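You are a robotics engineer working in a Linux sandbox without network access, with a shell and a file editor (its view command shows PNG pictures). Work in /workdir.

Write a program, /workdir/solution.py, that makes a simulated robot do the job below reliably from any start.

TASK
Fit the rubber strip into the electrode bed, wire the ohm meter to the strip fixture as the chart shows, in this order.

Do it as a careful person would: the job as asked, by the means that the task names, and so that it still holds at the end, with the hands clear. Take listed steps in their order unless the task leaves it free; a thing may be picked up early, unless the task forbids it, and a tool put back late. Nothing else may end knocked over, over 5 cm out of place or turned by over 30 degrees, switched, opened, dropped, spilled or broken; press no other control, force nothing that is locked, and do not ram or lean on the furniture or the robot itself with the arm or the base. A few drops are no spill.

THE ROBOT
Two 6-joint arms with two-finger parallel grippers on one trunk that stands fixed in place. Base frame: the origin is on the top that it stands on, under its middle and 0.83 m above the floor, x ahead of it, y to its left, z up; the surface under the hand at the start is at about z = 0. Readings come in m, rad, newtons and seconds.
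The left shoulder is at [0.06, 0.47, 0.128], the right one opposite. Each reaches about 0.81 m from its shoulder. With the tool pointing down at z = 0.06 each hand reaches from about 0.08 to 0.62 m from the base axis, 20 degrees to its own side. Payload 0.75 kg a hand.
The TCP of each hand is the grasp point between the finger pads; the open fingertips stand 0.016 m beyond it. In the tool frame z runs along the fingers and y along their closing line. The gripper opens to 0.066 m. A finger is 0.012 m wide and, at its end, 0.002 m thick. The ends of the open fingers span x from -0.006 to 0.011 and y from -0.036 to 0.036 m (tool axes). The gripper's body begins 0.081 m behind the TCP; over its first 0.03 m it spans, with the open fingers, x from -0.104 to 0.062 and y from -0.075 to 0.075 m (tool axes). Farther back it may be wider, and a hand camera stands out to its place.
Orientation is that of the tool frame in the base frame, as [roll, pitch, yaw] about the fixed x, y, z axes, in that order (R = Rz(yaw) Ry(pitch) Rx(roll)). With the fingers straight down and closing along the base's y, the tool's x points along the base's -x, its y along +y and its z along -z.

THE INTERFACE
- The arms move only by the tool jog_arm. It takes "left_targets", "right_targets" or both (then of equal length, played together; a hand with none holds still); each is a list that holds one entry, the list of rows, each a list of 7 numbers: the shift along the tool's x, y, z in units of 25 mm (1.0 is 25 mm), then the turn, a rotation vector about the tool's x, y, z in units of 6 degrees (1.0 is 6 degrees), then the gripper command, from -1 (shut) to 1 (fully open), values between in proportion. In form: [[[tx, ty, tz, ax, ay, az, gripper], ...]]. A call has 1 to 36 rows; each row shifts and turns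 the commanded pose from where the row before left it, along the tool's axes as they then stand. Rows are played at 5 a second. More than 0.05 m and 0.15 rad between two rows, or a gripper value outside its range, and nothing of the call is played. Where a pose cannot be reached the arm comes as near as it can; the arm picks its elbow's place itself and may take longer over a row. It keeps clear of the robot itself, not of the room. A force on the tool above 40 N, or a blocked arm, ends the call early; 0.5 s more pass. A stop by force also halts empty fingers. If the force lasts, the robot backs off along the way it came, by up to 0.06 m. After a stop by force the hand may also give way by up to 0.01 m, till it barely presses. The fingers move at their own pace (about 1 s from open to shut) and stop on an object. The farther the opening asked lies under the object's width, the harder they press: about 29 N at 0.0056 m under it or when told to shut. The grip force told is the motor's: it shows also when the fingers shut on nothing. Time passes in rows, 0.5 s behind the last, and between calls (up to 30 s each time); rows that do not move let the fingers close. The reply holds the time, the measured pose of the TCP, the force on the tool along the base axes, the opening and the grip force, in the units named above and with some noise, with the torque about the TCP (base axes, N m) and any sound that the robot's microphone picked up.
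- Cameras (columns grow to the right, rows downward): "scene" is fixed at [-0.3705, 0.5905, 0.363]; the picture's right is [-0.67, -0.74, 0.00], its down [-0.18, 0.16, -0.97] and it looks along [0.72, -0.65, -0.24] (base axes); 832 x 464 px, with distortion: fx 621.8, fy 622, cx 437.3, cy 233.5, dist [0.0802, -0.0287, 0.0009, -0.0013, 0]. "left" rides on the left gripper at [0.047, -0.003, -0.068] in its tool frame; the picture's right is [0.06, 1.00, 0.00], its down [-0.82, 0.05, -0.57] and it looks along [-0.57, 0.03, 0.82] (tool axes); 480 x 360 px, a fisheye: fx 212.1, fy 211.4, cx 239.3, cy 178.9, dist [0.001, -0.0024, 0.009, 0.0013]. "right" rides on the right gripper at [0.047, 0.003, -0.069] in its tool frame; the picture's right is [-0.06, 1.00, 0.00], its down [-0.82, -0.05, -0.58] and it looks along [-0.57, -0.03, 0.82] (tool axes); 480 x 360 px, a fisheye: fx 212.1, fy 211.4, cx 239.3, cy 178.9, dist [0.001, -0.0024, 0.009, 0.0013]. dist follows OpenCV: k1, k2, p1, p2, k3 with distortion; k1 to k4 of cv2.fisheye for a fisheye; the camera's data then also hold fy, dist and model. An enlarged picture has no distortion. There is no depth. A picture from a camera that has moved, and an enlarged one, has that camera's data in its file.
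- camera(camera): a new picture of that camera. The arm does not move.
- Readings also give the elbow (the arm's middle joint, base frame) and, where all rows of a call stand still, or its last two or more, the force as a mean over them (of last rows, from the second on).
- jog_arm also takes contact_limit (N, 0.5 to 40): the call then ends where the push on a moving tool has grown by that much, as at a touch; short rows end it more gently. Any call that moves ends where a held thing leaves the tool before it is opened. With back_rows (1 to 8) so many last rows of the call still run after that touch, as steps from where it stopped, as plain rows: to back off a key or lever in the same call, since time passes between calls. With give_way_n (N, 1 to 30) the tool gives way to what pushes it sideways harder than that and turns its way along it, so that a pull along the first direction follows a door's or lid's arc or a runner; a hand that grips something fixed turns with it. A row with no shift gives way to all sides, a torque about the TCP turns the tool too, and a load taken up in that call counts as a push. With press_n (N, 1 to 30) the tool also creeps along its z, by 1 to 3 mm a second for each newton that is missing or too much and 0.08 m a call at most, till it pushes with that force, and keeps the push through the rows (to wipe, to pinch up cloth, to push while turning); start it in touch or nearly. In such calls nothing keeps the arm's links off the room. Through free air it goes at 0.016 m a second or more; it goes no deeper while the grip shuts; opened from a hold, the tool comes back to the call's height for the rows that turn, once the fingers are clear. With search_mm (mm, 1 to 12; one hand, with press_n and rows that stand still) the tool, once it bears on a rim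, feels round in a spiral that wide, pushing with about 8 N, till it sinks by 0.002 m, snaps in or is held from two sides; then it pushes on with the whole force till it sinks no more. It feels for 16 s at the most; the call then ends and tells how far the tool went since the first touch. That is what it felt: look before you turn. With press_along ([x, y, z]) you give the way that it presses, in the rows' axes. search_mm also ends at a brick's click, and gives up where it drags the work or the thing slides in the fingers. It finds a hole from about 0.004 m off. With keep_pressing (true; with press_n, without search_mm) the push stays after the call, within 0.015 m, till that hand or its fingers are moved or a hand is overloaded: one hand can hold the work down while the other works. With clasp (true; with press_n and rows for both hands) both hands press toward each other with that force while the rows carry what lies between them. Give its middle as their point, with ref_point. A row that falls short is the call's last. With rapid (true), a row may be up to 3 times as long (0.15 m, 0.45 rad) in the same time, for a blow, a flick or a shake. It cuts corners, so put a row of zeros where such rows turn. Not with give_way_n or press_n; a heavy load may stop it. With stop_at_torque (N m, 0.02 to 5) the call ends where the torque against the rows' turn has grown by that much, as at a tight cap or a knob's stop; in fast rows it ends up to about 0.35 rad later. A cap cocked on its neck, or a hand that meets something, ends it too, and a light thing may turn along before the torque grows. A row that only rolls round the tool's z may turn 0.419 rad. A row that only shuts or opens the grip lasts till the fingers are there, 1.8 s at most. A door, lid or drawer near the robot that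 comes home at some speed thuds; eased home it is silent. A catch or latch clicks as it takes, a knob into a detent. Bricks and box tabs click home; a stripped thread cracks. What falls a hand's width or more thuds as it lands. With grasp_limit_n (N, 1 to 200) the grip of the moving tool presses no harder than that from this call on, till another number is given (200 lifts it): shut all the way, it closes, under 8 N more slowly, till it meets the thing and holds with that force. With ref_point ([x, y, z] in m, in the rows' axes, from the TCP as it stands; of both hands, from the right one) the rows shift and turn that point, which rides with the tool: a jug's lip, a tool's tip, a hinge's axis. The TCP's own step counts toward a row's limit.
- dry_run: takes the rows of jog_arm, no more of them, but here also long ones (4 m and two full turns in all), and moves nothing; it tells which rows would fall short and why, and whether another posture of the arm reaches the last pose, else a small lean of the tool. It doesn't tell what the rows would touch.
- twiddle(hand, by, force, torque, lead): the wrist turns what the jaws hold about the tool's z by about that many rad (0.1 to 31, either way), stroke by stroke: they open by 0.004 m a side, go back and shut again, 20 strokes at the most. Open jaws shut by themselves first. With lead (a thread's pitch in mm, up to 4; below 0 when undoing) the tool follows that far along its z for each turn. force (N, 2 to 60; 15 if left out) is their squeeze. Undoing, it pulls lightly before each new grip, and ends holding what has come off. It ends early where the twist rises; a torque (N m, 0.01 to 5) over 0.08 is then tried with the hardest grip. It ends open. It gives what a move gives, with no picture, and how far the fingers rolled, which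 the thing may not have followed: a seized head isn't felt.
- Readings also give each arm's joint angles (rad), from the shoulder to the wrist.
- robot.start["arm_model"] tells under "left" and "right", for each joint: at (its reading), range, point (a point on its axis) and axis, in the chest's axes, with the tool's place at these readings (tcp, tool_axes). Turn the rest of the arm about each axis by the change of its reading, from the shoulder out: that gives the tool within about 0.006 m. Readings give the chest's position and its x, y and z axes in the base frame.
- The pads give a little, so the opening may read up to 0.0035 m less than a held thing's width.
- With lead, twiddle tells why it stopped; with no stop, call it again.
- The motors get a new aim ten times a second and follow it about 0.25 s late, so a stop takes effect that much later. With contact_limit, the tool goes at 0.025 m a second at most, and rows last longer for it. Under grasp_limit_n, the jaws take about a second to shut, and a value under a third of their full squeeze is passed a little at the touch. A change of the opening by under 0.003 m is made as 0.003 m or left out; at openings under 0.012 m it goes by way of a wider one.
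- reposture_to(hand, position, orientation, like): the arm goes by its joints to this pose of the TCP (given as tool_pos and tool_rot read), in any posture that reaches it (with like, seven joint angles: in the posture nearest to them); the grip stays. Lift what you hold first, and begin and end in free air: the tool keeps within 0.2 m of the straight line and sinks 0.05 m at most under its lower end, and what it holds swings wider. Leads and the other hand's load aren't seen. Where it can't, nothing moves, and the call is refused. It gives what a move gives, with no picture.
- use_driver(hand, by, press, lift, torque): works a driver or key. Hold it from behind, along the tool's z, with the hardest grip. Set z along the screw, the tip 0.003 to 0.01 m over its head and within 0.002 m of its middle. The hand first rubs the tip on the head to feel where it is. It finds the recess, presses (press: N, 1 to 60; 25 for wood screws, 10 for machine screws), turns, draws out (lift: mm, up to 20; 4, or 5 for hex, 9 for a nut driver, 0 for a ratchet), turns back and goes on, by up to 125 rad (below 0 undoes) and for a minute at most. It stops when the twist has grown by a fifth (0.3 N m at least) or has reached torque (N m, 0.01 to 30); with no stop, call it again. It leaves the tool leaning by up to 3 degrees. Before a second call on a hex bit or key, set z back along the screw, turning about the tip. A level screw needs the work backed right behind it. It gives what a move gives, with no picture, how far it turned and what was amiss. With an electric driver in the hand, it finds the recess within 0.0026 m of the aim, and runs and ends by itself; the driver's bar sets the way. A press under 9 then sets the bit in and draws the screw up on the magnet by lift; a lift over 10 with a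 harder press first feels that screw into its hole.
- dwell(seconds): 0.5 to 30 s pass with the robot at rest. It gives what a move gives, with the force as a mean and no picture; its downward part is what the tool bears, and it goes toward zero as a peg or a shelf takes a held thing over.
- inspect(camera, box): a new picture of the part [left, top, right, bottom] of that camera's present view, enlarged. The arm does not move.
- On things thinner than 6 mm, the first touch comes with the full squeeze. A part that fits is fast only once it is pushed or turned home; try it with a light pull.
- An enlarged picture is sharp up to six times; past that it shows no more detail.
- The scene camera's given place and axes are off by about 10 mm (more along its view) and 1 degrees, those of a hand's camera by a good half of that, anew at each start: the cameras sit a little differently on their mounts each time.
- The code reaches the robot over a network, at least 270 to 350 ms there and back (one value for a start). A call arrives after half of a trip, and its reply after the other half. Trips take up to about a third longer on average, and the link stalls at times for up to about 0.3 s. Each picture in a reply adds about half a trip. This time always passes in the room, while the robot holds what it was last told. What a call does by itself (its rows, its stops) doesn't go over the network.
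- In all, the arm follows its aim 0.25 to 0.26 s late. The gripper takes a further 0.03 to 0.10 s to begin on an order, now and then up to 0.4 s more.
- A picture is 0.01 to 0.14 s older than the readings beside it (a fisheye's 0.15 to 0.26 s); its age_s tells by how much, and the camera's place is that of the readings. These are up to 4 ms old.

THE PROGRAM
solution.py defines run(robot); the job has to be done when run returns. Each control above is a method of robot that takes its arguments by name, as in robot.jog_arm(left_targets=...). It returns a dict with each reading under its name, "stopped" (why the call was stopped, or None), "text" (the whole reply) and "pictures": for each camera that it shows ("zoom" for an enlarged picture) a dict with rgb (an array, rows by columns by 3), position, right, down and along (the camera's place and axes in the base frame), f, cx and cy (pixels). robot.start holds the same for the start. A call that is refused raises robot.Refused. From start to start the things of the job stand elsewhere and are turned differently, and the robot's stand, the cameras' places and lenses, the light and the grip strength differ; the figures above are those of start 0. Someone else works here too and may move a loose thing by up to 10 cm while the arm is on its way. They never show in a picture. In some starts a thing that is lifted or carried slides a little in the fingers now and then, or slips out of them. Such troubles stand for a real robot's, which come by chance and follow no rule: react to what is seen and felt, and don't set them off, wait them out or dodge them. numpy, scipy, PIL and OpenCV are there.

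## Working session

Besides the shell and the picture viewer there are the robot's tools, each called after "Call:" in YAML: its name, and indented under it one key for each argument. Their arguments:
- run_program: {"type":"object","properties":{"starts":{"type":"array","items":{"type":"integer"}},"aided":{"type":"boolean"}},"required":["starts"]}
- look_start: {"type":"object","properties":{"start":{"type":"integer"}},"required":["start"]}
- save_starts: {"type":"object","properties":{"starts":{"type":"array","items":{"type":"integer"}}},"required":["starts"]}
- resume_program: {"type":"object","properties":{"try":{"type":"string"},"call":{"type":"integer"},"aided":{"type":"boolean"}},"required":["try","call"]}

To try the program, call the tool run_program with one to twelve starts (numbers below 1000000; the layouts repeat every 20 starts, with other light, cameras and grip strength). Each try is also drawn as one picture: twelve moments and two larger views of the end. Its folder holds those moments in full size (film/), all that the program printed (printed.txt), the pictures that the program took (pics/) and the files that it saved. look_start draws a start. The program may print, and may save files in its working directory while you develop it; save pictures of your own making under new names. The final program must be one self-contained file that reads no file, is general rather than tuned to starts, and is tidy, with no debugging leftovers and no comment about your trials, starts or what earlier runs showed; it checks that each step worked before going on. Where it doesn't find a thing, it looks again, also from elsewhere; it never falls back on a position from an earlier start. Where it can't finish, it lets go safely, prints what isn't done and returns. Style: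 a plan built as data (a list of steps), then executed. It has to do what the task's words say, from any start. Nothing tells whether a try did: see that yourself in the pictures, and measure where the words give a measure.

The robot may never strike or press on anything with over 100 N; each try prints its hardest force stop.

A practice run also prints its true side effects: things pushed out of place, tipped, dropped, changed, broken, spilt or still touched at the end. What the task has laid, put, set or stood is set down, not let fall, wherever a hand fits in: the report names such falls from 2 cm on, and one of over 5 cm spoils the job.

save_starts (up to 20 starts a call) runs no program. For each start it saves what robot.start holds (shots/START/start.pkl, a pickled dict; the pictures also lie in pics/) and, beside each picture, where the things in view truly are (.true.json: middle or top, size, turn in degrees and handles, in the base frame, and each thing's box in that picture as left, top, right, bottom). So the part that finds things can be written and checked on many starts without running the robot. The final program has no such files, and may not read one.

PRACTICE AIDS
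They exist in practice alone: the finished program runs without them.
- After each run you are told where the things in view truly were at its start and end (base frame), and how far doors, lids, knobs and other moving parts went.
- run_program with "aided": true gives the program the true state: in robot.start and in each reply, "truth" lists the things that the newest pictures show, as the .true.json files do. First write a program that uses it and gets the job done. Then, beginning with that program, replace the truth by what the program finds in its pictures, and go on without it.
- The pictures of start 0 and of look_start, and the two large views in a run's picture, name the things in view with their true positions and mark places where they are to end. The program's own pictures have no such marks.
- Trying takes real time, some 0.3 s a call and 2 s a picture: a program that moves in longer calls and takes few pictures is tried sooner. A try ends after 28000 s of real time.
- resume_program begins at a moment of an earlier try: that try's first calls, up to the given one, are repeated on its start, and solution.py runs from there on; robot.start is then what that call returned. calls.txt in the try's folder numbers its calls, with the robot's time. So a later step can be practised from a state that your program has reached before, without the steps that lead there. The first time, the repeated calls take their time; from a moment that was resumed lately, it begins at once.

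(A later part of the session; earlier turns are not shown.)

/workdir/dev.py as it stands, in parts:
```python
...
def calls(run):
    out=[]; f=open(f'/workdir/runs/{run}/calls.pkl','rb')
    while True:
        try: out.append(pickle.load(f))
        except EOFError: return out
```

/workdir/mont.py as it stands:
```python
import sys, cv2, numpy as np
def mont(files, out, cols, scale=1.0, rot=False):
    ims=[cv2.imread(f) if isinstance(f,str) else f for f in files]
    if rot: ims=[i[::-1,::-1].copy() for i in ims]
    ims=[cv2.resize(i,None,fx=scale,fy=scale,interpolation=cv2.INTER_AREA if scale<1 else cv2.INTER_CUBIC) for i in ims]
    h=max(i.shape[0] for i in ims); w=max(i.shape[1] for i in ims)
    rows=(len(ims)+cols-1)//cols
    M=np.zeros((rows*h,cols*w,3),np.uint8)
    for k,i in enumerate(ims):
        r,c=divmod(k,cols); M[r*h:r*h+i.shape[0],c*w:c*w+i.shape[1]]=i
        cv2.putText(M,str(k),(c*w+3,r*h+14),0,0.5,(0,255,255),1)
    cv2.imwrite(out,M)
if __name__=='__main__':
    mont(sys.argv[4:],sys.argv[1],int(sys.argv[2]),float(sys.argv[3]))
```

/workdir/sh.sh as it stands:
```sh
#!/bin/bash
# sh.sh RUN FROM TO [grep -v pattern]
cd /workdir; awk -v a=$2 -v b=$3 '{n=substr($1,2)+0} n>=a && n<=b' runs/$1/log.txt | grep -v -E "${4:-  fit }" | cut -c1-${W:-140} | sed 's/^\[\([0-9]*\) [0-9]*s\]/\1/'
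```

```bash
cd /workdir; cat p7_job.py
```

```text
# ---------------------------------------------------------------- the things of the job

FINGERTIP = FINGER[1:3] * [1, 0, 1]
PADS_GIVE = 1.1 * MM  # the opening reads this much under a held thing's width

# Points on the underside of a hand (tool frame): rail, knuckles, camera, fingers.
HAND = np.array([*product(range(-35, 41, 25), range(-75, 76, 5), [-79]), *product([-28, 0, 28], [-41, 41], [-50]),
                 *product([40, 62], [-10, 10], [-62]),
                 *[(x, side * (19 - 0.4 * z), z) for x, side, z in product([-2, 9], [1, -1], range(-14, 11, 6))]]) * MM

# How wide the fingers open, where along a thing they grip, and how far aside of that they come down.
Approach = namedtuple("Approach", "opening along aside")


class Thing:
    """A loose thing, the arm that handles it, and its `seat`: its pose on its box when it is home.

    `place` is where it was last seen or let go of, `rest` where it was taken from, `held` its pose in the hand.
    It is `placed` from being brought to its seat on, `fast` once it has snapped in, and `home` once that has
    been checked in a picture. After each of its `vain_grasps` the next of its APPROACHES is used.
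    """

    def __init__(self, name, arm, colour, box, seat=None):
        self.name, self.arm, self.colour, self.box, self.seat = name, arm, colour, box, seat
        self.place = self.rest = self.held = None
        self.placed = self.fast = self.home = False
        self.approach, self.vain_grasps = None, 0

    @property
    def carried(self):
        return self.arm.tool @ self.held

    @property
    def gripped(self):
        return self.arm.opening > self.WIDTH / 2

    def hand_for(self, T):
        """The hand's pose that brings the held thing to T."""
        return T @ inv(self.held)

    def bodies(self, T):
        return [apply(T, part) for part in self.PARTS]

    def fit(self, picture, guesses, least_share=0.65, least_count=25, least_step=2.0):
        """Its best fit, in the base frame, near one of some (pose, covariance); None if its outline isn't there."""
        tone, best = tone_of(picture, self.colour), None
        for expected, cov in guesses:
            fit = fit_shape(picture, tone, self.shape, inv(picture.eye) @ expected, cov, least_step)
            if fit.count > least_count and fit.share > (best.share + 0.03 if best else least_share):
                best = fit
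            if best and best.share > 0.9:
                break
        return best and Fit(picture.eye @ best.T, best.cov, best.share, best.count)

    def fit_lying(self, picture, places):
        """Its fit near one of some places where it may lie loose. It takes more to believe in this one."""
        for cov in self.LYING:
            if fit := self.fit(picture, [(place, cov) for place in places], self.LEAST_SHARE, 80, 4.0):
                face, _ = picture.flatten(fit.T @ pose(self.FACE[0]), self.FACE[1], 1 * MM)
                return fit if self.colour != "black" or darkness(face, picture.table).mean() > 0.7 else None
        return None

    def prepare_grasp(self):
        self.approach = Approach(*self.APPROACHES[0 if self.placed else self.vain_grasps % len(self.APPROACHES)])
        self.arm.set_opening(self.approach.opening)

    def note_grip(self):
        self.held = inv(self.arm.tool) @ self.place

    def fit_in(self, picture, seat):
        """Its fit in its seat, leaving out what hides it there or can't be told from it."""
        rest = picture.hiding([apply(seat, cover) for cover in self.COVERS])
        near, far = (seat, self.SEATED), (seat, 9 * self.SEATED)
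        return self.home and self.fit(rest, [near]) or self.fit(rest, [near, far])


class Strip(Thing):
    WIDTH, HEIGHTS, LEAST_SHARE = 0.020, (0.019, 0.004, 0.067), 0.75
    APPROACHES = [(0.038, 0, 0), (0.030, 0, 0), (0.030, 0.011, 0), (0.030, -0.011, 0)]
    PARTS, COVERS, TEMPLATE = [STRIP], BRACKETS, STRIP_TEMPLATE
    FACE = ([0, 0, 0.003], (0.094, 0.016))  # the middle and the size of its top
    SPAN = corners([-56, -16, -3], [56, 16, 3]) * MM
    LYING, SEATED = [spread([8, 4, 6], [4, 3, 5])], spread([2, 0.7, 2], [1, 2, 0.7])

    def __init__(self, arm):
        super().__init__("strip", arm, "black", "fixture", level(BED - Z * 4 * MM, 90 * DEG))

    def shape(self, eye):
        """The rubber is narrower in a grip."""
        return strip_shape(eye, self.WIDTH if self.held is None else self.arm.opening + PADS_GIVE)

    def grasps(self):
        """Poses for the hand that takes it, the best first."""
        yaw = yaw_of(self.place) % np.pi
        middle = apply(level(self.place[:3, 3], yaw), X * self.approach.along)
        depth = 4 * MM if 0.015 < middle[2] < 0.03 else 1.5 * MM
        for lean, heading in product((0, 8, -8), (yaw, yaw - np.pi)):
            yield hand_pose(middle - Z * depth, heading, 15 * DEG, lean * DEG) @ pose(-FINGERTIP.mean(0))

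    def way_out(self):
        return self.place @ pose(Z * 5 * MM)

    def review(self, picture, seat):
        """Note from a picture whether it is right in its seat; if not, it has to be found anew."""
        fit = self.fit_in(picture, seat)
        self.home = bool(fit) and np.abs(apply(inv(seat) @ fit.T, STRIP) - STRIP).max() < 3 * MM
        self.place, self.placed = fit.T if fit else seat, self.home


class Plug(Thing):
    WIDTH, HEIGHTS, LEAST_SHARE = 0.012, (0.012,), 0.8
    APPROACHES = [(opening, -0.018, aside)
                  for opening, aside in ((0.022, 0), (0.020, 0.020), (0.024, -0.018), (0.020, 0.042), (0.028, 0))]
    PARTS, COVERS, TEMPLATE = [PLUG_BODY, PLUG_PIN, PLUG_RELIEF, PLUG_CORD], [SOCKET_RIM], PLUG_TEMPLATE
    FACE = ([-0.015, 0, 0.004], (0.024, 0.008))
    SPAN = corners([-46, -10, -6], [20, 10, 6]) * MM
    LYING = [spread([4, 4, 6], [4, 4, 5]), spread([4, 4, 6], [25, 10, 5])]  # flat, or else rolled and propped up
    SEATED = spread([3, 0.7, 0.2], [10, 1, 1.5])

    def __init__(self, arm, colour, box):
        super().__init__(f"{colour} plug for the {box}", arm, colour, box)

    def shape(self, eye):
        """A bright colour bleeds a little over the outline."""
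        return plug_shape(eye, 1.0 if self.colour == "black" else 1.022)

    def grasps(self):
        """Poses for the hand that takes it, the best first."""
        middle, yaw = apply(self.place, X * self.approach.along), yaw_of(self.place)
        roll = wrap(np.arctan2(*self.place[2, 1:3]) / DEG, 90)
        choices = product([0] if self.placed else np.arange(-20, 21, 4), np.arange(-20, 21, 5))
        for skew, lean in sorted(choices, key=lambda choice: np.abs(np.subtract(choice, [0, roll / 2])).sum()):
            hand = hand_pose([0, 0, 0], yaw + skew * DEG, 20 * DEG, lean * DEG)
            tips = apply(hand, FINGERTIP)
            if self.placed:
                yield shifted(hand, middle - tips.mean(0) + hand[:3, 2] * 4 * MM)
            else:
                lowest = tips[:, 2].min() - abs(np.sin(lean * DEG)) * self.WIDTH
                yield shifted(hand, middle - np.r_[tips.mean(0)[:2], lowest + 4 * MM])

    def note_grip(self):
        """The pads turn its sides flat to them."""
        held = inv(self.arm.tool) @ self.place
        ahead, middle = unit(held[:3, 0] * [1, 0, 1]), apply(held, X * self.approach.along)
        self.held = pose(middle, np.array([ahead, Y, np.cross(ahead, Y)]).T) @ pose(-X * self.approach.along)
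        self.place = self.carried

    def way_out(self):
        """Drawn back, and tail up: so it comes out from under a cord that lies on its pin."""
        return self.place @ pose([PIN - 0.03, 0, 3 * MM], turn(Y * 28 * DEG)) @ pose(-X * PIN)

    def hand_at(self, socket, depth_mm):
        """The hand's pose with the held plug's pin that deep in a socket."""
        return self.hand_for(socket @ pose(X * (depth_mm * MM - PIN)))

    def tip_in(self, socket):
        return apply(inv(socket) @ self.carried, X * PIN)

    def review(self, picture, seat):
        """Note from a picture whether it is still in the socket that it has snapped into."""
        fit = self.fit_in(picture, seat)
        out = -(inv(seat) @ fit.T)[0, 3] if fit else 3 * MM
        empty = not fit and fit_shape(picture, whiteness(picture.rgb), socket_shape(np.zeros(3)),
                                      inv(picture.eye) @ seat, spread(0.5, 0.2)).share > 0.8
        self.place, self.placed, self.fast = seat @ pose(-X * out), not empty, self.fast and not empty
        self.home = self.fast and out < 3.5 * MM


class Push:
    """A held plug's way along a socket's line. Depths are those of the pin's tip, in mm."""

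    def __init__(self, rig, plug, socket, way=1):
        self.rig, self.plug, self.arm, self.socket, self.way = rig, plug, plug.arm, socket, way
        rate = (self.joints_at(14) - self.joints_at(4)) / 10
        self.stride = np.clip(8 * MM / (rate ** 2 @ self.arm.STIFFNESS), 2, 5)
        self.lead = self.arm.slack + way * np.sign(rate) * self.arm.LAG
        self.snaps = rig.snaps

    @property
    def depth(self):
        return self.plug.tip_in(self.socket)[0] / MM

    def joints_at(self, depth):
        return self.arm.joints_for(self.plug.hand_at(self.socket, depth), self.arm.joints)

    def stroke(self, stages):
        """Go through some (depth, force), a row each."""
        strain = self.arm.strain(apply(self.socket, X * 6 * MM), self.way * self.socket[:3, 0])
        aims = [self.joints_at(depth) + self.lead + force * strain for depth, force in stages]
        self.rig.play({self.arm: self.arm.rows_to(aims, rapid=True)}, may_stop=True, rapid=True)

    def creep(self, until, hardest):
        """Move lightly in short strokes, allowing for each miss; gives whether the pin gets that far in line."""
        force, way = 0, self.way
        step = max(3 - self.depth, 1) if way > 0 else self.stride
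        while way * (until - self.depth) > 0 and force <= hardest:
            before = self.depth
            self.stroke([(before, force), (before + way * step, force), (before + way * step, force)])
            if way > 0 and np.abs(self.plug.tip_in(self.socket)[1:]).max() > 5 * MM:
                return False
            if self.depth > 3.5:
                self.socket = self.socket @ pose(self.plug.tip_in(self.socket) * [0, 0.5, 0.5])
            self.lead = self.lead + 0.7 * (self.joints_at(self.depth) - self.arm.joints)
            force = force + 3 if way * (self.depth - before) < step / 2 else max(force - 3 * (way < 0), 3)
            step = min(self.stride, way * (until - self.depth) + 1)
        return way * (until - self.depth) <= 0 and self.plug.gripped

    def jab(self):
        """Drive the plug home in one quick stroke: a slow push would slide the light box instead."""
        self.stroke([(33, 14), (18, 14), (18, 14), (18, 4)])
        self.rig.ease([self.arm])
        self.plug.fast = self.rig.snaps > self.snaps
        self.rig.doubt(self.plug.box, 3, 1)


# ---------------------------------------------------------------- the job

class Job:
    ATTEMPTS = 10  # at each step of the plan

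    # Views of a box: place before it (mm, y outward), yaw, tilt, roll.
    FRONT_VIEWS = [([-30, 0, 118], 0, 35, 0), ([-40, 25, 135], -10, 30, 0)]
    BOX_VIEWS = [([-70, 0, 120], 0, 40, 0), ([-70, 90, 130], -40, 35, 0), ([-70, 10, 170], 20, 5, 0),
                 ([-60, 20, 140], 0, 30, -25)]
    CHART_VIEWS = [([-70, 20, 120], 0, 45, 0), ([-70, 50, 130], 10, 45, 0), ([-60, -10, 130], -10, 45, 0)]
    CROSS_VIEW = ([-100, 0, 140], -40, 35, 0)  # toward the other hand's box
    # Places midway between the hands to look for the boxes from.
    BOX_LOOKOUTS = [(0.22, 0.05, 0.2), (0.18, 0.11, 0.22), (0.18, -0.01, 0.22), (0.24, 0.05, 0.16)]
    # Places (x, y outward, z) to look over the table from.
    LOOKOUTS = [(0.17, 0.22, 0.22), (0.26, 0.26, 0.22), (0.2, 0.1, 0.2), (0.34, 0.2, 0.24), (0.14, 0.14, 0.16)]

    def __init__(self, robot):
        self.rig = rig = Rig(robot)
        self.works_on = {rig.left: "meter", rig.right: "fixture"}
        self.strip = Strip(rig.right)
        self.leads = {colour: [Plug(arm, colour, box) for arm, box in self.works_on.items()] for colour in COLOURS}
        self.plugs = sum(self.leads.values(), [])
        self.things = [self.strip, *self.plugs]
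        self.lost = set(self.works_on.values())  # the boxes whose places aren't known
        self.mislaid = set(self.things)  # the things that have to be looked for before they are taken
        self.false_places = []  # where a search has led to nothing that could be taken
        self.order = list(COLOURS)
        self.due = []  # the groups of things whose turn has come

    def carry_out(self, step, *arguments):
        """Do a step of the plan, starting over after each setback; gives whether it has worked."""
        for attempt in range(self.ATTEMPTS):
            try:
                if attempt:
                    self.recover(doubt_boxes=attempt % 3 == 0)
                step(self, *arguments)
                return True
            except (Trouble, self.rig.robot.Refused) as trouble:
                print("Setback:", trouble)
        return False

    def recover(self, doubt_boxes):
        """Forget what can't be trusted after a setback, and find any box that is lost."""
        self.take_stock()
        if doubt_boxes:
            self.lost.update(BOX_SIZE)
        if self.lost:
            self.put_down(self.in_hand())
            self.find_boxes()
        self.mislaid.update(sum(self.due, []))

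    def install(self, things):
        """Bring these things home, after any earlier ones that have come loose."""
        if things not in self.due:
            self.due.append(things)
        while not all(thing.home for thing in sum(self.due, [])):
            left = next(filter(None, ([thing for thing in group if not thing.home] for group in self.due)))
            (self.advance_strip if left[0] is self.strip else self.advance_lead)(left)

    def in_hand(self):
        return [thing for thing in self.things if thing.held is not None]

    def take_stock(self):
        self.rig.note(self.rig.robot.dwell(seconds=1.0))
        for thing in self.in_hand():
            if not thing.gripped:
                thing.place, thing.held = thing.carried, None
        shut = [arm for arm in self.idle_arms(self.in_hand()) if arm.opening < 0.02]
        if shut:
            self.rig.set_jaws(dict.fromkeys(shut, 0.026))

    def idle_arms(self, things):
        return [arm for arm in self.rig.arms if all(thing.arm is not arm for thing in things)]

    # ---- the boxes

    def find_boxes(self):
        rig = self.rig
        for x, y, z in self.BOX_LOOKOUTS:
            if not self.lost:
                break
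            for arm in rig.arms:
                arm.set_opening(FULL_OPENING)
            rig.move({arm: [raised(arm.tool, 0.14), hand_pose([x, y + 0.13 * arm.sign, z], 0, 42 * DEG)]
                      for arm in rig.arms})
            for arm, name in self.works_on.items():
                if name in self.lost and (arm.mount is not arm.read_mount or rig.find_fingers(arm)):
< truncated lines 303-549 >
... self.grasp_of(thing) for thing in things}
            steps = np.array([step_between(before[thing], hands[thing]) for thing in things])
            if np.abs(steps[:, :3]).max() < 0.015 and np.abs(steps[:, 3:]).max() < 15 * DEG:
                break
        for thing in things:
            thing.vain_grasps += 1
        self.lower(hands)
        self.rig.set_jaws({thing.arm: 0.0 for thing in things})
        for thing in things:
            thing.note_grip()

    def lower(self, hands):
        """Bring the open fingers down round things, but don't bear on anything that lies under them."""
        rig, routes = self.rig, {}
        for thing, hand in hands.items():
            landing = shifted(hand, thing.approach.aside * thing.place[:3, 0])
            landing = landing if self.has_room(thing.arm, landing) else hand
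            routes[thing.arm] = [shifted(landing, Z * 0.018), shifted(landing, Z * 0.007), shifted(hand, Z * 0.007)]
        for attempt in range(4):
            slacks = {thing: thing.arm.slack for thing in hands}
            if attempt == 0:
                rig.move(routes, pace=0.012)
            else:
                rig.run_up({thing.arm: [shifted(hand, Z * up) for up in (0.007, 0.002, 0)]
                            for thing, hand in hands.items()}, 0.6)
            for thing, hand in list(hands.items()):
                miss = (thing.arm.tool - hand)[:3, 3]
                if thing.arm.force[2] > 13:
                    thing.arm.slack, hands[thing] = slacks[thing], shifted(hand, Z * max(miss[2], 0))
                    if miss[2] > 4.5 * MM:
                        rig.ease([thing.arm])
                        raise Trouble(f"the fingers don't get down to the {thing.name}")
                elif (np.abs(miss) < [2.5 * MM, 2.5 * MM, 1.5 * MM]).all():
                    del hands[thing]
            if not hands:
                return
        rig.ease([thing.arm for thing in hands])

    def take(self, things):
        """Pick up these things, or one of them where both hands can't work at once."""
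        if self.mislaid.intersection(things):
            self.mislaid.update(things)
            self.search(things)
        things = [thing for thing in things if thing not in self.mislaid]
        if np.ptp([thing.place[1, 3] for thing in things]) < 0.2:
            things = things[:1]
        self.grasp(things)
        routes = {}
        for thing in things:
            thing.rest, out = thing.place, thing.hand_for(thing.way_out())
            out = out if self.has_room(thing.arm, out) else thing.arm.tool
            routes[thing.arm] = [out, shifted(out, Z * 0.02)]
        self.rig.move(routes, pace=0.012)
        for thing in things:
            self.view_held(thing)
            thing.vain_grasps = 0

    def check_grip(self, thing):
        if not thing.gripped:
            raise Trouble(f"the {thing.name} isn't in the fingers")
        if abs(thing.arm.opening - thing.WIDTH + 1.5 * MM) > 3 * MM:
            self.put_down(self.in_hand())
            raise Trouble(f"the {thing.name} sits badly in the fingers")

    def view_held(self, thing, more=np.zeros((0, 3))):
        """Measure how a thing sits in the fingers; gives the picture, which also shows the further points."""
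        self.check_grip(thing)
        if thing is self.strip and thing.held[0, 0] > 0:
            thing.held, thing.rest = (T @ level([0, 0, 0], np.pi) for T in (thing.held, thing.rest))
        picture = self.rig.look(thing.arm, np.vstack([apply(thing.carried, thing.SPAN), more]))
        hand = picture.eye @ inv(thing.arm.mount)
        fit = thing.fit(picture, [(hand @ thing.held, cov) for cov in (spread([3, 1.5, 2], 4), spread([7, 4, 4], 12))])
        if not fit:
            self.put_down(self.in_hand())
            raise Trouble(f"the {thing.name} can't be made out in the fingers")
        thing.held = inv(hand) @ fit.T
        return picture

    def release(self, things):
        self.rig.ease([thing.arm for thing in things])
        self.rig.set_jaws({thing.arm: thing.WIDTH + 0.011 for thing in things})
        backs = {thing.arm: thing.arm.tool @ pose(-Z * 0.02) for thing in things}
        for thing in things:
            thing.place, thing.held = thing.carried, None
        self.rig.move({arm: [back, shifted(back, Z * 0.015)] for arm, back in backs.items()}, pace=0.015, rest=0)

    def rest_for(self, thing):
        """Where a thing was taken from; for a plug whose other end is plugged in, as near as the cord allows."""
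        anchors = [self.seat_of(plug) for plug in self.plugs if plug.placed and plug.colour == thing.colour]
        gap = max((np.linalg.norm((anchor - thing.rest)[:3, 3]) for anchor in anchors), default=0)
        return thing.rest @ pose(-X * max(gap - CORD_LENGTH, 0) * (thing is not self.strip))

    def put_down(self, things):
        """Let go of things: in their seats if they have got there, else on the table."""
        hands = {thing.arm: thing.hand_for(self.rest_for(thing)) for thing in things if not thing.placed}
        if hands:
            self.travel({arm: shifted(hand, Z * 0.015) for arm, hand in hands.items()})
            self.rig.move({arm: [hand] for arm, hand in hands.items()}, pace=0.006)
        if things:
            self.release(things)

    # ---- the strip

    def survey_strip(self):
        rig, strip = self.rig, self.strip
        beside = apply(rig.box("fixture"), [0.03, -0.21, 0])
        self.travel({strip.arm: hand_pose(beside + [-0.08, 0, 0.2])})
        self.settle_on(strip, self.sightings(strip, strip.arm, rig.look(strip.arm), beside + Z * strip.HEIGHTS[0], 0.4))

    def lay_strip(self):
        self.install([self.strip])

    def advance_strip(self, things):
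        if not self.strip.placed:
            if self.strip.held is None:
                self.take(things)
            self.nest_strip(self.aim_strip())
            self.strip.placed = True
        self.put_down(self.in_hand())
        self.review([self.strip.arm])

    def aim_strip(self):
        """Measure the strip against the fixture's plain top, then the bed from right above it; gives its seat."""
        rig, strip, arm = self.rig, self.strip, self.strip.arm
        self.travel({arm: strip.hand_for(self.seat_of(strip) @ pose([0, -0.033, 0.023]))}, lowest=0.10)
        self.view_held(strip)
        seat = self.seat_of(strip)
        rig.move({arm: [strip.hand_for(shifted(seat, Z * 0.02))]}, pace=0.015)
        self.check_grip(strip)
        rig.doubt("fixture", 2, 0.5)
        picture = rig.look(arm, apply(seat, corners([-0.07, -0.045, -0.02], [0.06, 0.045, 0])))
        return self.seat_of(strip, self.sight(arm, picture, box_shape("fixture", 3)))

    def nest_strip(self, seat):
        """Dip one corner of the strip into the bed, draw it against the walls there, and level it."""
        rig, strip, arm = self.rig, self.strip, self.strip.arm
        corner, seat = np.array([-50, -10, -3]) * MM, shifted(seat, Z * 2.5 * MM)

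        def hand(shift, roll, pitch, yaw):
            axes = turn(Z * yaw * DEG) @ turn(-Y * pitch * DEG) @ turn(X * roll * DEG)
            return strip.hand_for(seat @ pose(np.multiply(shift, MM) + corner, axes) @ pose(-corner))

        def follow(stages):
            """A stage: the corner's shift (mm), the strip's turn (degrees), the push (N) and its point."""
            aims = arm.aims_for(arm.route([hand(shift, *angles) for shift, angles, _, _ in stages], [2] * len(stages)))
            leads = [arm.strain(apply(seat, corner * [end, 1, 1]), seat[:3, :3] @ push) for *_, push, end in stages]
            leads = [mean for before, lead in zip([0, *leads], leads) for mean in ((before + lead) / 2, lead)]
            rig.play({arm: arm.rows_to(np.add(aims, leads)) + arm.still_rows(1)})
            return (inv(seat) @ strip.carried)[:3, 3]

        for _ in range(4):
            rig.run_up({arm: [hand([4, 3, up], 11, 5, 0) for up in (15, 10, 7.5)]}, 0.6)
            if np.abs(apply(inv(seat) @ strip.carried, corner) - corner - np.array([4, 3, 7.5]) * MM).max() < 1.5 * MM:
                break
        nested = follow([([4, 3, 0], (11, 5, 0), [0, 0, 0], 1), ([-1, 3, 0], (11, 5, 0), [-1, 0, 0], 1),
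                         ([-1, 1, 0], (11, 5, 1), [-2, -1.5, 0], 1), ([-1, 1, 0], (11, 0, 1), [-2, -1.5, 0], 1),
                         ([-1, -1, 0], (11, 0, 0), [-2, -2.5, 0], 0), ([-1, -1, 0], (0, 0, 0), [-2, -2.5, -1], 0),
                         ([0, 0, -1], (0, 0, 0), [0, 0, -1], 0)])
        tugged = follow([([1, 1, 0], (0, 0, 0), [3.5, 3, 0], 0)])
        follow([([0, 0, -2], (0, 0, 0), [0, 0, 0], 0)])
        if np.abs([nested, tugged]).max() > 3.5 * MM:
            raise Trouble("the strip hasn't gone into the bed")

    # ---- the leads

    def survey_leads(self):
        """See where the plugs lie, and choose the order in which the leads are least in each other's way."""
        for arm, picture, middle in self.look_out(next(self.lookouts())):
            for plug in self.plugs:
                if plug.arm is arm:
                    self.settle_on(plug, self.sightings(plug, arm, picture, middle + [-0.04, 0, plug.HEIGHTS[0]], 0.32))
        costs = {(a, b): self.hindrance(self.leads[a], self.leads[b]) for a, b in permutations(COLOURS, 2)}
        self.order = min(permutations(COLOURS), key=lambda order: sum(map(costs.get, combinations(order, 2))))

    def hindrance(self, wired, lying):
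        """How much the plugs and the cord of one lead, once it is wired, will be in the way of taking another."""
        seats = [self.seat_of(plug) for plug in wired]
        bodies = np.vstack([apply(seat, np.outer(np.linspace(0, -0.04, 5), X)) for seat in seats])
        ends = bodies[[4, -1]]
        half, angle = (ends[0] - ends[1]) / 2, np.linspace(0, np.pi, 60)[:, None]
        bulge = np.sqrt(max(2 * (CORD_LENGTH / np.pi) ** 2 - half @ half, 0))
        cord = ends.mean(0) + np.cos(angle) * half - np.sin(angle) * bulge * seats[0][:3, 0]
        total = 0.0
        for plug, other in zip(lying, wired):
            if plug.place is not None:
                middle = apply(plug.place, -X * 0.012)
                for points, weight in ((bodies, 4), (cord, 1)):
                    total += weight * np.exp(-(((points - middle)[:, :2] / 0.025) ** 2).sum(1).min())
                total += 0.02 * (other.place is not None and other.place[0, 3] < plug.place[0, 3])
        return total

    def wire(self, rank):
        self.install(self.leads[self.order[rank]])

    def advance_lead(self, plugs):
        loose = [plug for plug in plugs if plug.placed and not plug.fast]
        lying = [plug for plug in plugs if not plug.placed]
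        if not self.in_hand() and (loose or lying):
            self.grasp(loose) if loose else self.take(lying)
        for plug in loose:
            if plug.held is not None:
                self.draw_out(plug)
        for _ in range(2):
            self.put_down([plug for plug in self.in_hand() if plug.placed])
            if self.in_hand():
                self.enter(self.aim_plugs(self.in_hand()))
        missed = [plug for plug in self.in_hand() if not plug.placed]
        self.put_down(self.in_hand())
        if missed:
            raise Trouble(f"the {missed[0].name} doesn't go home")
        self.review(self.rig.arms)

    def aim_plugs(self, plugs):
        """Bring held plugs before their sockets, and measure each with its socket in one picture."""
        rig = self.rig
        self.park(self.idle_arms(plugs))
        for plug in plugs:
            seats = [pose(plug.seat[:3, 3], turn(-X * plug.arm.sign * roll * DEG)) for roll in (0, 10, 20, -10, 30)]
            seats = [seat for seat in seats if self.has_room(plug.arm, plug.hand_for(rig.box(plug.box) @ seat))]
            if not seats:
                self.put_down(self.in_hand())
                raise Trouble(f"the {plug.name} can't be put in the way it is held")
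            plug.seat = seats[0]
        self.travel({p.arm: self.view_pose(p.arm, ([-60, p.arm.sign * p.seat[1, 3] / MM / 2, 105], 0, 35, 0))
                     for p in plugs}, lowest=0.06)
        for plug in plugs:
            self.check_grip(plug)
            self.sight(plug.arm, self.look_at_front(plug.arm))
        sockets = {plug: self.seat_of(plug) for plug in plugs}
        rig.move({p.arm: [p.hand_at(s, -17)] for p, s in sockets.items()}, pace=0.015, rest=0)
        rig.run_up({p.arm: [p.hand_at(s, depth) for depth in (-19, -13, -9)] for p, s in sockets.items()}, 1.0)
        for plug in plugs:
            picture = self.view_held(plug, apply(sockets[plug], [Z * 0.012]))
            sockets[plug] = self.seat_of(plug, self.sight(plug.arm, picture, socket_shape(plug.seat[:3, 3])))
        return sockets

    def enter(self, sockets):
        """Run the pins up to their sockets until they stand in line with them, and push them in."""
        astray = sockets
        for _ in range(5):
            self.rig.run_up({p.arm: [p.hand_at(s, depth) for depth in (-11, -5.5, -2.5)]
                             for p, s in astray.items()}, 0.7)
            astray = {p: s for p, s in astray.items() if np.linalg.norm(p.tip_in(s)[1:]) > 0.9 * MM}
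            if not astray:
                break
        for plug, socket in sockets.items():
            self.check_grip(plug)
            push = Push(self.rig, plug, socket)
            plug.placed = push.creep(3.5, 9)
            if plug.placed:
                push.jab()
            if not plug.fast:
                self.draw_out(plug)

    def draw_out(self, plug):
        """Take a plug that hasn't been heard to snap in back from its socket. If it withstands the pull, it is fast."""
        if plug.placed:
            plug.placed = plug.fast = not Push(self.rig, plug, plug.carried @ pose(X * 4 * MM), -1).creep(-2, 12)
            self.rig.doubt(plug.box, 3, 1)
        if not plug.placed:
            self.rig.move({plug.arm: [plug.hand_for(plug.carried @ pose(-X * 0.012))]}, pace=0.01)

    # ---- the end

    def clear_hands(self):
        self.take_stock()
        self.put_down(self.in_hand())
        self.park(self.rig.arms)


PLAN = [
    ("find the meter and the fixture", Job.find_boxes),
    ("calibrate the arms", Job.calibrate),
    ("read the chart", Job.read_chart),
    ("look for the strip", Job.survey_strip),
    ("fit the strip into the electrode bed", Job.lay_strip),
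    ("look over the leads", Job.survey_leads),
    *[(f"wire lead {rank + 1} of {len(COLOURS)}", Job.wire, rank) for rank in range(len(COLOURS))],
    ("clear the hands", Job.clear_hands),
]


def run(robot):
    job = Job(robot)
    for name, *step in PLAN:
        if not job.carry_out(*step):
            job.carry_out(Job.clear_hands)
            print(f"Could not {name}.", *[f"The {thing.name} isn't home." for thing in job.things if not thing.home])
            return
    print("The strip is in its bed and all five leads are plugged in.")
```

```bash
cd /workdir; sed -n 298,552p p7_job.py
```

```text
                arm.set_opening(FULL_OPENING)
            rig.move({arm: [raised(arm.tool, 0.14), hand_pose([x, y + 0.13 * arm.sign, z], 0, 42 * DEG)]
                      for arm in rig.arms})
            for arm, name in self.works_on.items():
                if name in self.lost and (arm.mount is not arm.read_mount or rig.find_fingers(arm)):
                    if self.make_out_box(arm, rig.look(arm), name):
                        self.lost.remove(name)
        if self.lost:
            raise Trouble("the " + " and the ".join(self.lost) + " can't be found")

    def make_out_box(self, arm, picture, name):
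        """Find a box by its row of sockets or, where plugs fill them, by its outline round where it was."""
        rig, found = self.rig, find_box(picture, name)
        if found is not None:
            rig.first_sight(arm, picture, name, found)
            arm.table = table_colour(picture)
        elif rig.boxes[name].any():
            rig.doubt(name, 50, 12)
        else:
            return False
        filled = [thing.seat[:3, 3] for thing in self.things if thing.box == name and thing.placed]
        return rig.sight(arm, picture, name, box_shape(name, filled=filled), least_share=0.6) is not None

    def view_pose(self, arm, view):
        place, *angles = view
        yaw, tilt, roll = np.multiply(angles, [arm.sign, 1, arm.sign]) * DEG
        place = np.multiply(place, [1, arm.sign, 1]) * MM
        return self.rig.box(self.works_on[arm]) @ hand_pose(place, yaw, tilt, roll)

    def look_at(self, arm, name):
        depth, half, height = BOX_SIZE[name]
        return self.rig.look(arm, apply(self.rig.box(name), corners([0, -half, 0], [depth / 3, half, height])))

    def look_at_front(self, arm, more=()):
        front = apply(self.rig.box(self.works_on[arm]), corners([-0.04, -0.08, 0.02], [0, 0.08, 0.04]))
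        return self.rig.look(arm, np.vstack([front, *more]))

    def calibrate(self):
        """Learn what the arms' readings are off by, from how the boxes look in several postures."""
        rig, names = self.rig, list(self.works_on.values())
        for view in [*self.BOX_VIEWS, self.CROSS_VIEW]:
            rig.move({arm: [self.view_pose(arm, view)] for arm in rig.arms})
            for arm, name in zip(rig.arms, names[::-1] if view is self.CROSS_VIEW else names):
                if rig.sight(arm, self.look_at(arm, name), name, least_share=0.6) is None:
                    raise self.lose(name)

    def read_chart(self):
        """Give each plug its socket: on the meter that of its colour, on the fixture the one that the chart names."""
        rig = self.rig
        for view in self.CHART_VIEWS:
            self.travel({arm: self.view_pose(arm, view) for arm in rig.arms})
            left, right = (self.look_at_front(arm) for arm in rig.arms)
            meter, fixture = self.sight(rig.left, left), self.sight(rig.right, right)
            rows = chart_rows(rig.look(rig.right, apply(fixture, CHART_SPAN)), fixture)
            sockets = {"meter": colour_places(socket_colours(left, meter)),
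                       "fixture": chart_wiring(rows, socket_letters(right, fixture))}
            if sockets["fixture"]:
                for plug in self.plugs:
                    plug.seat = pose(SOCKET_PLACES[sockets[plug.box][plug.colour]])
                return
        raise Trouble("the chart can't be made out")

    def lose(self, name):
        self.lost.add(name)
        return Trouble(f"the {name} isn't where it was")

    def seat_of(self, thing, box=None):
        return (self.rig.box(thing.box) if box is None else box) @ thing.seat

    def sight(self, arm, picture, shape=None):
        """The pose of this arm's box as a picture shows it past the things that are on it or in the hand."""
        name, hand = self.works_on[arm], picture.eye @ inv(arm.mount)
        bodies = [body for thing in self.things if thing.arm is arm and (thing.placed or thing.held is not None)
                  for body in thing.bodies(self.seat_of(thing) if thing.held is None else hand @ thing.held)]
        rest = picture.hiding(bodies)
        box = self.rig.sight(arm, rest, name, shape)
        if box is None and shape is None:
            self.rig.doubt(name, 8, 3)
            box = self.rig.sight(arm, rest, name)
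        if box is None:
            raise self.lose(name)
        picture.eye = rest.eye
        return box

    def review(self, arms):
        """Check that all that is on these arms' boxes is right home; what seems not to be gets a second look."""
        things = [thing for thing in self.things if thing.arm in arms and thing.placed]
        for view in self.FRONT_VIEWS:
            arms = [arm for arm in arms if any(thing.arm is arm for thing in things)]
            for arm in arms:
                arm.set_opening(FULL_OPENING)
            self.travel({arm: self.view_pose(arm, view) for arm in arms})
            for arm in arms:
                own = [thing for thing in things if thing.arm is arm]
                picture = self.look_at_front(arm, [apply(self.seat_of(thing), thing.SPAN) for thing in own])
                box = self.sight(arm, picture)
                for thing in own:
                    thing.review(picture, self.seat_of(thing, box))
            things = [thing for thing in things if not thing.home]
            if not things:
                return
        for thing in things:
            thing.fast = False
        raise Trouble("not right home: " + ", ".join(thing.name for thing in things))

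    def room(self, hand):
        """How far a hand in this pose stays from the boxes and the plugs in them."""
        blocks = [(self.rig.box(name), [0, -half, -1], [depth, half, height])
                  for name, (depth, half, height) in BOX_SIZE.items()]
        blocks += [(self.seat_of(plug), [-0.038, -0.005, -0.005], [0, 0.005, 0.005])
                   for plug in self.plugs if plug.home]
        gaps = []
        for T, low, high in blocks:
            points = apply(inv(T) @ hand, HAND)
            gaps.append(np.linalg.norm(points - np.clip(points, low, high), axis=1).min())
        return min(gaps)

    def travel(self, goals, lowest=0.07):
        """Move hands to these poses, keeping as low as the boxes allow."""
        routes = {}
        for arm, goal in goals.items():
            for height in np.arange(lowest, 0.18, 0.02):
                route = [raised(arm.tool, height), raised(goal, height), goal]
                across = arm.route(route[:2], [3, 10])[3:]
                if min(self.room(arm.tool_at(joints)) for joints in across) > 0.015:
                    break
            routes[arm] = route
        self.rig.move(routes)

    def park(self, arms):
        """Take these hands out of the way."""
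        rests = {arm: hand_pose([0.2, 0.34 * arm.sign, 0.22]) for arm in arms}
        rests = {arm: rest for arm, rest in rests.items() if np.linalg.norm((arm.tool - rest)[:3, 3]) > 0.03}
        if rests:
            self.travel(rests)

    # ---- finding, taking and leaving loose things

    def spot(self, thing, picture, middle, size):
        """Where a picture suggests that the thing lies, within a square round a place; the best first."""
        found = find_flat(picture, thing.colour, thing.TEMPLATE, middle, (size, size), 0.45)
        return [T for _, T in found if self.may_lie_at(thing, T)]

    def may_lie_at(self, thing, T):
        """Whether a place is on the table or on a box, and neither at an arm's foot nor another thing's seat."""
        taken = [(arm.chain.points[0], 0.13) for arm in self.rig.arms]
        taken += [(self.seat_of(other)[:3, 3], 0.025) for other in self.things
                  if other.placed and other is not thing and other.colour == thing.colour]
        return -0.006 < T[2, 3] - self.floor_under(T) < 0.045 \
            and all(np.linalg.norm(T[:2, 3] - place[:2]) > radius for place, radius in taken)

    def floor_under(self, T):
        """The height of the box under a place, or of the table."""
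        for name, (depth, half, height) in BOX_SIZE.items():
            x, y, _ = apply(inv(self.rig.box(name)), T[:3, 3])
            if 0 < x < depth and abs(y) < half:
                return height
        return 0.0

    def measure(self, thing, arm, place):
        """Look closely with a hand at a place where the thing seems to lie; gives its fit, or None."""
        picture = self.rig.look(arm, apply(place, thing.SPAN), margin=20)
        fits = [thing.fit_lying(version, [*self.spot(thing, version, place[:3, 3], 0.2)[:2], place])
                for version in versions_of(picture, thing.colour)]
        return best_of([fit for fit in fits if fit and self.may_lie_at(thing, fit.T)])

    def sightings(self, thing, arm, picture, middle, size):
        """The thing's fits at places that a hand's picture suggests and a close look bears out."""
        guesses = []
        for version in versions_of(picture, thing.colour):
            guesses += [T for T in self.spot(thing, version, middle, size)[:3]
                        if all(apart(T, other) > 0.01 for other in guesses)]
        return [fit for guess in guesses if (fit := self.measure(thing, arm, guess))]

    def settle_on(self, thing, fits):
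        if fits:
            thing.place = best_of(fits).T
            self.mislaid.discard(thing)

    def look_out(self, hands):
        """A picture from each of these hands in its pose, and the middle of what it shows of the table."""
        self.park([arm for arm in self.rig.arms if arm not in hands])
        for arm in hands:
            arm.set_opening(FULL_OPENING)
        self.travel(hands)
        return [(arm, self.rig.look(arm), apply(hand, [-0.04, 0, -hand[2, 3] / hand[2, 2]]))
                for arm, hand in hands.items()]

    def lookouts(self, things=()):
        """Poses for the hands to look from: over where these things were last, then all over the table."""
        for swing, thing in product((0, 35), things):
            if thing.place is not None:
                place = np.r_[thing.place[:2, 3], self.floor_under(thing.place)]
                x, y, _ = place - thing.arm.chain.points[0]
                tilt = np.interp(np.hypot(x, y), [0.3, 0.5], [0, 25 * DEG])
                hand = hand_pose(place, np.arctan2(y, x) + swing * thing.arm.sign * DEG, tilt) @ pose(-Z * 0.18)
                if thing.arm.reaches(hand):
                    yield {thing.arm: hand}
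        between = np.mean([box[1] for box in self.rig.boxes.values()]) / 3
        for x, y, z in self.LOOKOUTS:
            yield {arm: hand_pose([x, between + y * arm.sign, z]) for arm in self.rig.arms}

    def search(self, things):
        """Find loose things of one kind, looking from one place after another."""
        def worth(fit):
            return fit.share - 0.1 * sum(apart(fit.T, T) < 0.02 for T in self.false_places)

        kind, fits, found = things[0], [], []
        for hands in self.lookouts(things):
            for (arm, picture, middle), height in product(self.look_out(hands), kind.HEIGHTS):
                fits += self.sightings(kind, arm, picture, middle + Z * height, 0.5)
                fits.sort(key=worth, reverse=True)
                found = fits[:1] + [fit for fit in fits if apart(fit.T, fits[0].T) > 0.02]
                found = found[:len(things)]
            if len(found) == len(things) and worth(found[-1]) > 0.9:
                break
        if not found:
            raise Trouble(f"the {kind.name} can't be found")
        if len(found) < len(things):
            things = [min(things, key=lambda thing: np.linalg.norm(found[0].T[:3, 3] - thing.arm.chain.points[0]))]
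        for thing, fit in zip(things, sorted(found, key=lambda fit: -fit.T[1, 3])):
            self.settle_on(thing, [fit])

    def rule_out(self, thing, why):
        self.false_places.append(thing.place)
        return Trouble(why)

    def has_room(self, arm, hand):
        """Whether the arm gets to this pose, clear of the boxes."""
        return self.room(hand) > 4 * MM and arm.reaches(hand)

    def grasp_of(self, thing):
        for hand in thing.grasps():
            if self.has_room(thing.arm, hand):
                return hand
        raise self.rule_out(thing, f"there is no room to take the {thing.name}")

    def grasp(self, things):
        """Look at things from just above, go down and shut the fingers on them."""
        self.park(self.idle_arms(things))
        for thing in things:
            thing.prepare_grasp()
        hands = {thing: self.grasp_of(thing) for thing in things}
        for _ in range(3):
            self.travel({thing.arm: shifted(hand, Z * 0.03) for thing, hand in hands.items()})
            for thing in things:
                if not thing.placed:
                    fit = self.measure(thing, thing.arm, thing.place)
                    if not fit:
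                        raise self.rule_out(thing, f"the {thing.name} isn't where it was")
                    thing.place = fit.T
            before, hands = hands, {thing: self.grasp_of(thing) for thing in things}
            steps = np.array([step_between(before[thing], hands[thing]) for thing in things])
            if np.abs(steps[:, :3]).max() < 0.015 and np.abs(steps[:, 3:]).max() < 15 * DEG:
                break
```

```bash
cd /workdir; W=170 ./sh.sh 036_start711 28 130 | head -150
```

```text
28 > grasp strip
33   run_up right [-0.49  0.6  -0.11] F [ 0.2 -0.9  3.2]
36 > aim_strip
40 > nest_strip
41   run_up right [0.87 0.85 1.19] F [-0.1  0.3  2.5]
44 > release strip
47 > review right
49   home? strip fast False -> False  -0.0  -0.6   3.5   1.8  -3.8  -0.2 []
51   home? strip fast False -> False  -0.0  -0.7   3.2   1.9  -3.6  -0.3 []
51 PRINT Setback: not right home: strip
52 > search strip
70 > grasp strip
70 PRINT Setback: there is no room to take the strip
71 > search strip
112 > grasp strip
117   run_up right [-0.76  0.32 -0.29] F [0.4 0.6 2.5]
119 PRINT Setback: the strip isn't in the fingers
121 > find_boxes
124 > search strip
```

```bash
cd /workdir; W=190 ./sh.sh 036_start711 36 75 'zzzz' | head -120; cat runs/036_start711/printed.txt; sed -n 36,56p runs/036_start711/calls.txt | cut -c1-200
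```

```text
36 > aim_strip
40 > nest_strip
41   run_up right [0.87 0.85 1.19] F [-0.1  0.3  2.5]
44 > release strip
47 > review right
49   home? strip fast False -> False  -0.0  -0.6   3.5   1.8  -3.8  -0.2 []
51   home? strip fast False -> False  -0.0  -0.7   3.2   1.9  -3.6  -0.3 []
51 PRINT Setback: not right home: strip
52 > search strip
70 > grasp strip
70 PRINT Setback: there is no room to take the strip
71 > search strip
Setback: not right home: strip
Setback: there is no room to take the strip
Setback: the strip isn't in the fingers
Setback: there is no room to take the strip
Setback: the strip isn't in the fingers
Setback: there is no room to take the strip
The strip is in its bed and all five leads are plugged in.
36 63.0 s inspect
37 66.8 s jog_arm
38 67.2 s inspect
39 69.5 s jog_arm
40 69.8 s inspect
41 73.0 s jog_arm
42 76.9 s jog_arm
43 78.3 s jog_arm
44 79.8 s jog_arm
45 81.2 s jog_arm
46 83.0 s jog_arm
47 84.7 s jog_arm
48 91.0 s jog_arm
49 91.4 s inspect
50 93.9 s jog_arm
51 94.3 s inspect
52 96.6 s dwell
53 99.9 s jog_arm
54 100.3 s camera
55 101.7 s inspect
56 103.4 s inspect
```

```bash
cd /workdir; cat pc.py; cat fitsat.py; ls runs/036_start711/pics | head -80 | tr '\n' ' '
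```

```text
"""pc.py RUN OUT COLS SCALE call... : montage of pictures of recorded calls (hand pictures turned upright)"""
import sys,cv2,numpy as np
from dev import calls
from mont import mont
c=calls(sys.argv[1]); ims=[]
for k in sys.argv[5:]:
    for n,p in c[int(k)][2]['pictures'].items():
        im=p['rgb'][...,::-1]; ims.append(np.ascontiguousarray(im if n=='scene' else im[::-1,::-1]))
mont(ims,sys.argv[2],int(sys.argv[3]),float(sys.argv[4]))
"""fitsat.py RUN OUT COLS SCALE call... : fits made at those calls (needs fits/index.txt)"""
import sys
from mont import mont
run=sys.argv[1]; idx=[l.split() for l in open(f'runs/{run}/fits/index.txt')]
sel=[l for l in idx if l[1] in sys.argv[5:]]
for l in sel: print(*l)
mont([f'runs/{run}/fits/{l[0]}' for l in sel],sys.argv[2],int(sys.argv[3]),float(sys.argv[4]))
000_left.json 000_left.png 000_right.json 000_right.png 000_scene.json 000_scene.png 002_zoom.json 002_zoom.png 003_left.json 003_left.png 004_zoom.json 004_zoom.png 006_right.json 006_right.png 009_zoom.json 009_zoom.png 010_zoom.json 010_zoom.png 012_zoom.json 012_zoom.png 013_zoom.json 013_zoom.png 016_zoom.json 016_zoom.png 017_zoom.json 017_zoom.png 020_zoom.json 020_zoom.png 021_zoom.json 021_zoom.png 023_zoom.json 023_zoom.png 024_zoom.json 024_zoom.png 027_zoom.json 027_zoom.png 028_zoom.json 028_zoom.png 029_zoom.json 029_zoom.png 032_right.json 032_right.png 033_zoom.json 033_zoom.png 035_zoom.json 035_zoom.png 040_zoom.json 040_zoom.png 046_zoom.json 046_zoom.png 049_zoom.json 049_zoom.png 051_zoom.json 051_zoom.png 064_zoom.json 064_zoom.png 066_zoom.json 066_zoom.png 070_right.json 070_right.png 071_zoom.json 071_zoom.png 073_zoom.json 073_zoom.png 074_zoom.json 074_zoom.png 075_zoom.json 075_zoom.png 077_zoom.json 077_zoom.png 078_zoom.json 078_zoom.png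 081_right.json 081_right.png 082_zoom.json 082_zoom.png 083_zoom.json 083_zoom.png 084_zoom.json 084_zoom.png 
```

```bash
cd /workdir; python3 pc.py 036_start711 v/a1.png 3 0.6 36 38 40 49 51 70; python3 - <<'E'
import pickle
from dev import calls
c=calls('036_start711')
for k in range(39,49):
    n,a,r=c[k][:3]
    print(k,n,r.get('right_tool_pos'),r.get('right_contact_force'),r.get('right_opening'),r.get('stopped'), r.get('heard'))
E
```

```text
39 jog_arm [0.3371, -0.059, 0.1007] [5.8, 5.7, -0.8] 0.018 None None
40 inspect None None None None None
41 jog_arm [0.3376, -0.0545, 0.0983] [-0.1, 0.3, 2.5] 0.018 None None
42 jog_arm [0.3381, -0.0574, 0.0866] [-0.3, -3.6, 11.0] 0.018 None None
43 jog_arm [0.3378, -0.057, 0.0866] [6.6, 0.2, 8.3] 0.018 None None
44 jog_arm [0.3376, -0.0568, 0.0866] [-1.2, -3.3, 9.5] 0.018 None None
45 jog_arm [0.3376, -0.0567, 0.0869] [0.9, -0.2, 0.6] 0.018 None None
46 jog_arm [0.3375, -0.0567, 0.087] [1.2, 1.8, -0.1] 0.031 None None
47 jog_arm [0.3369, -0.0644, 0.1192] [0.7, 0.0, -4.4] 0.031 None None
48 jog_arm [0.2663, -0.0595, 0.1181] [-1.3, -4.8, -0.1] 0.066 None None
```

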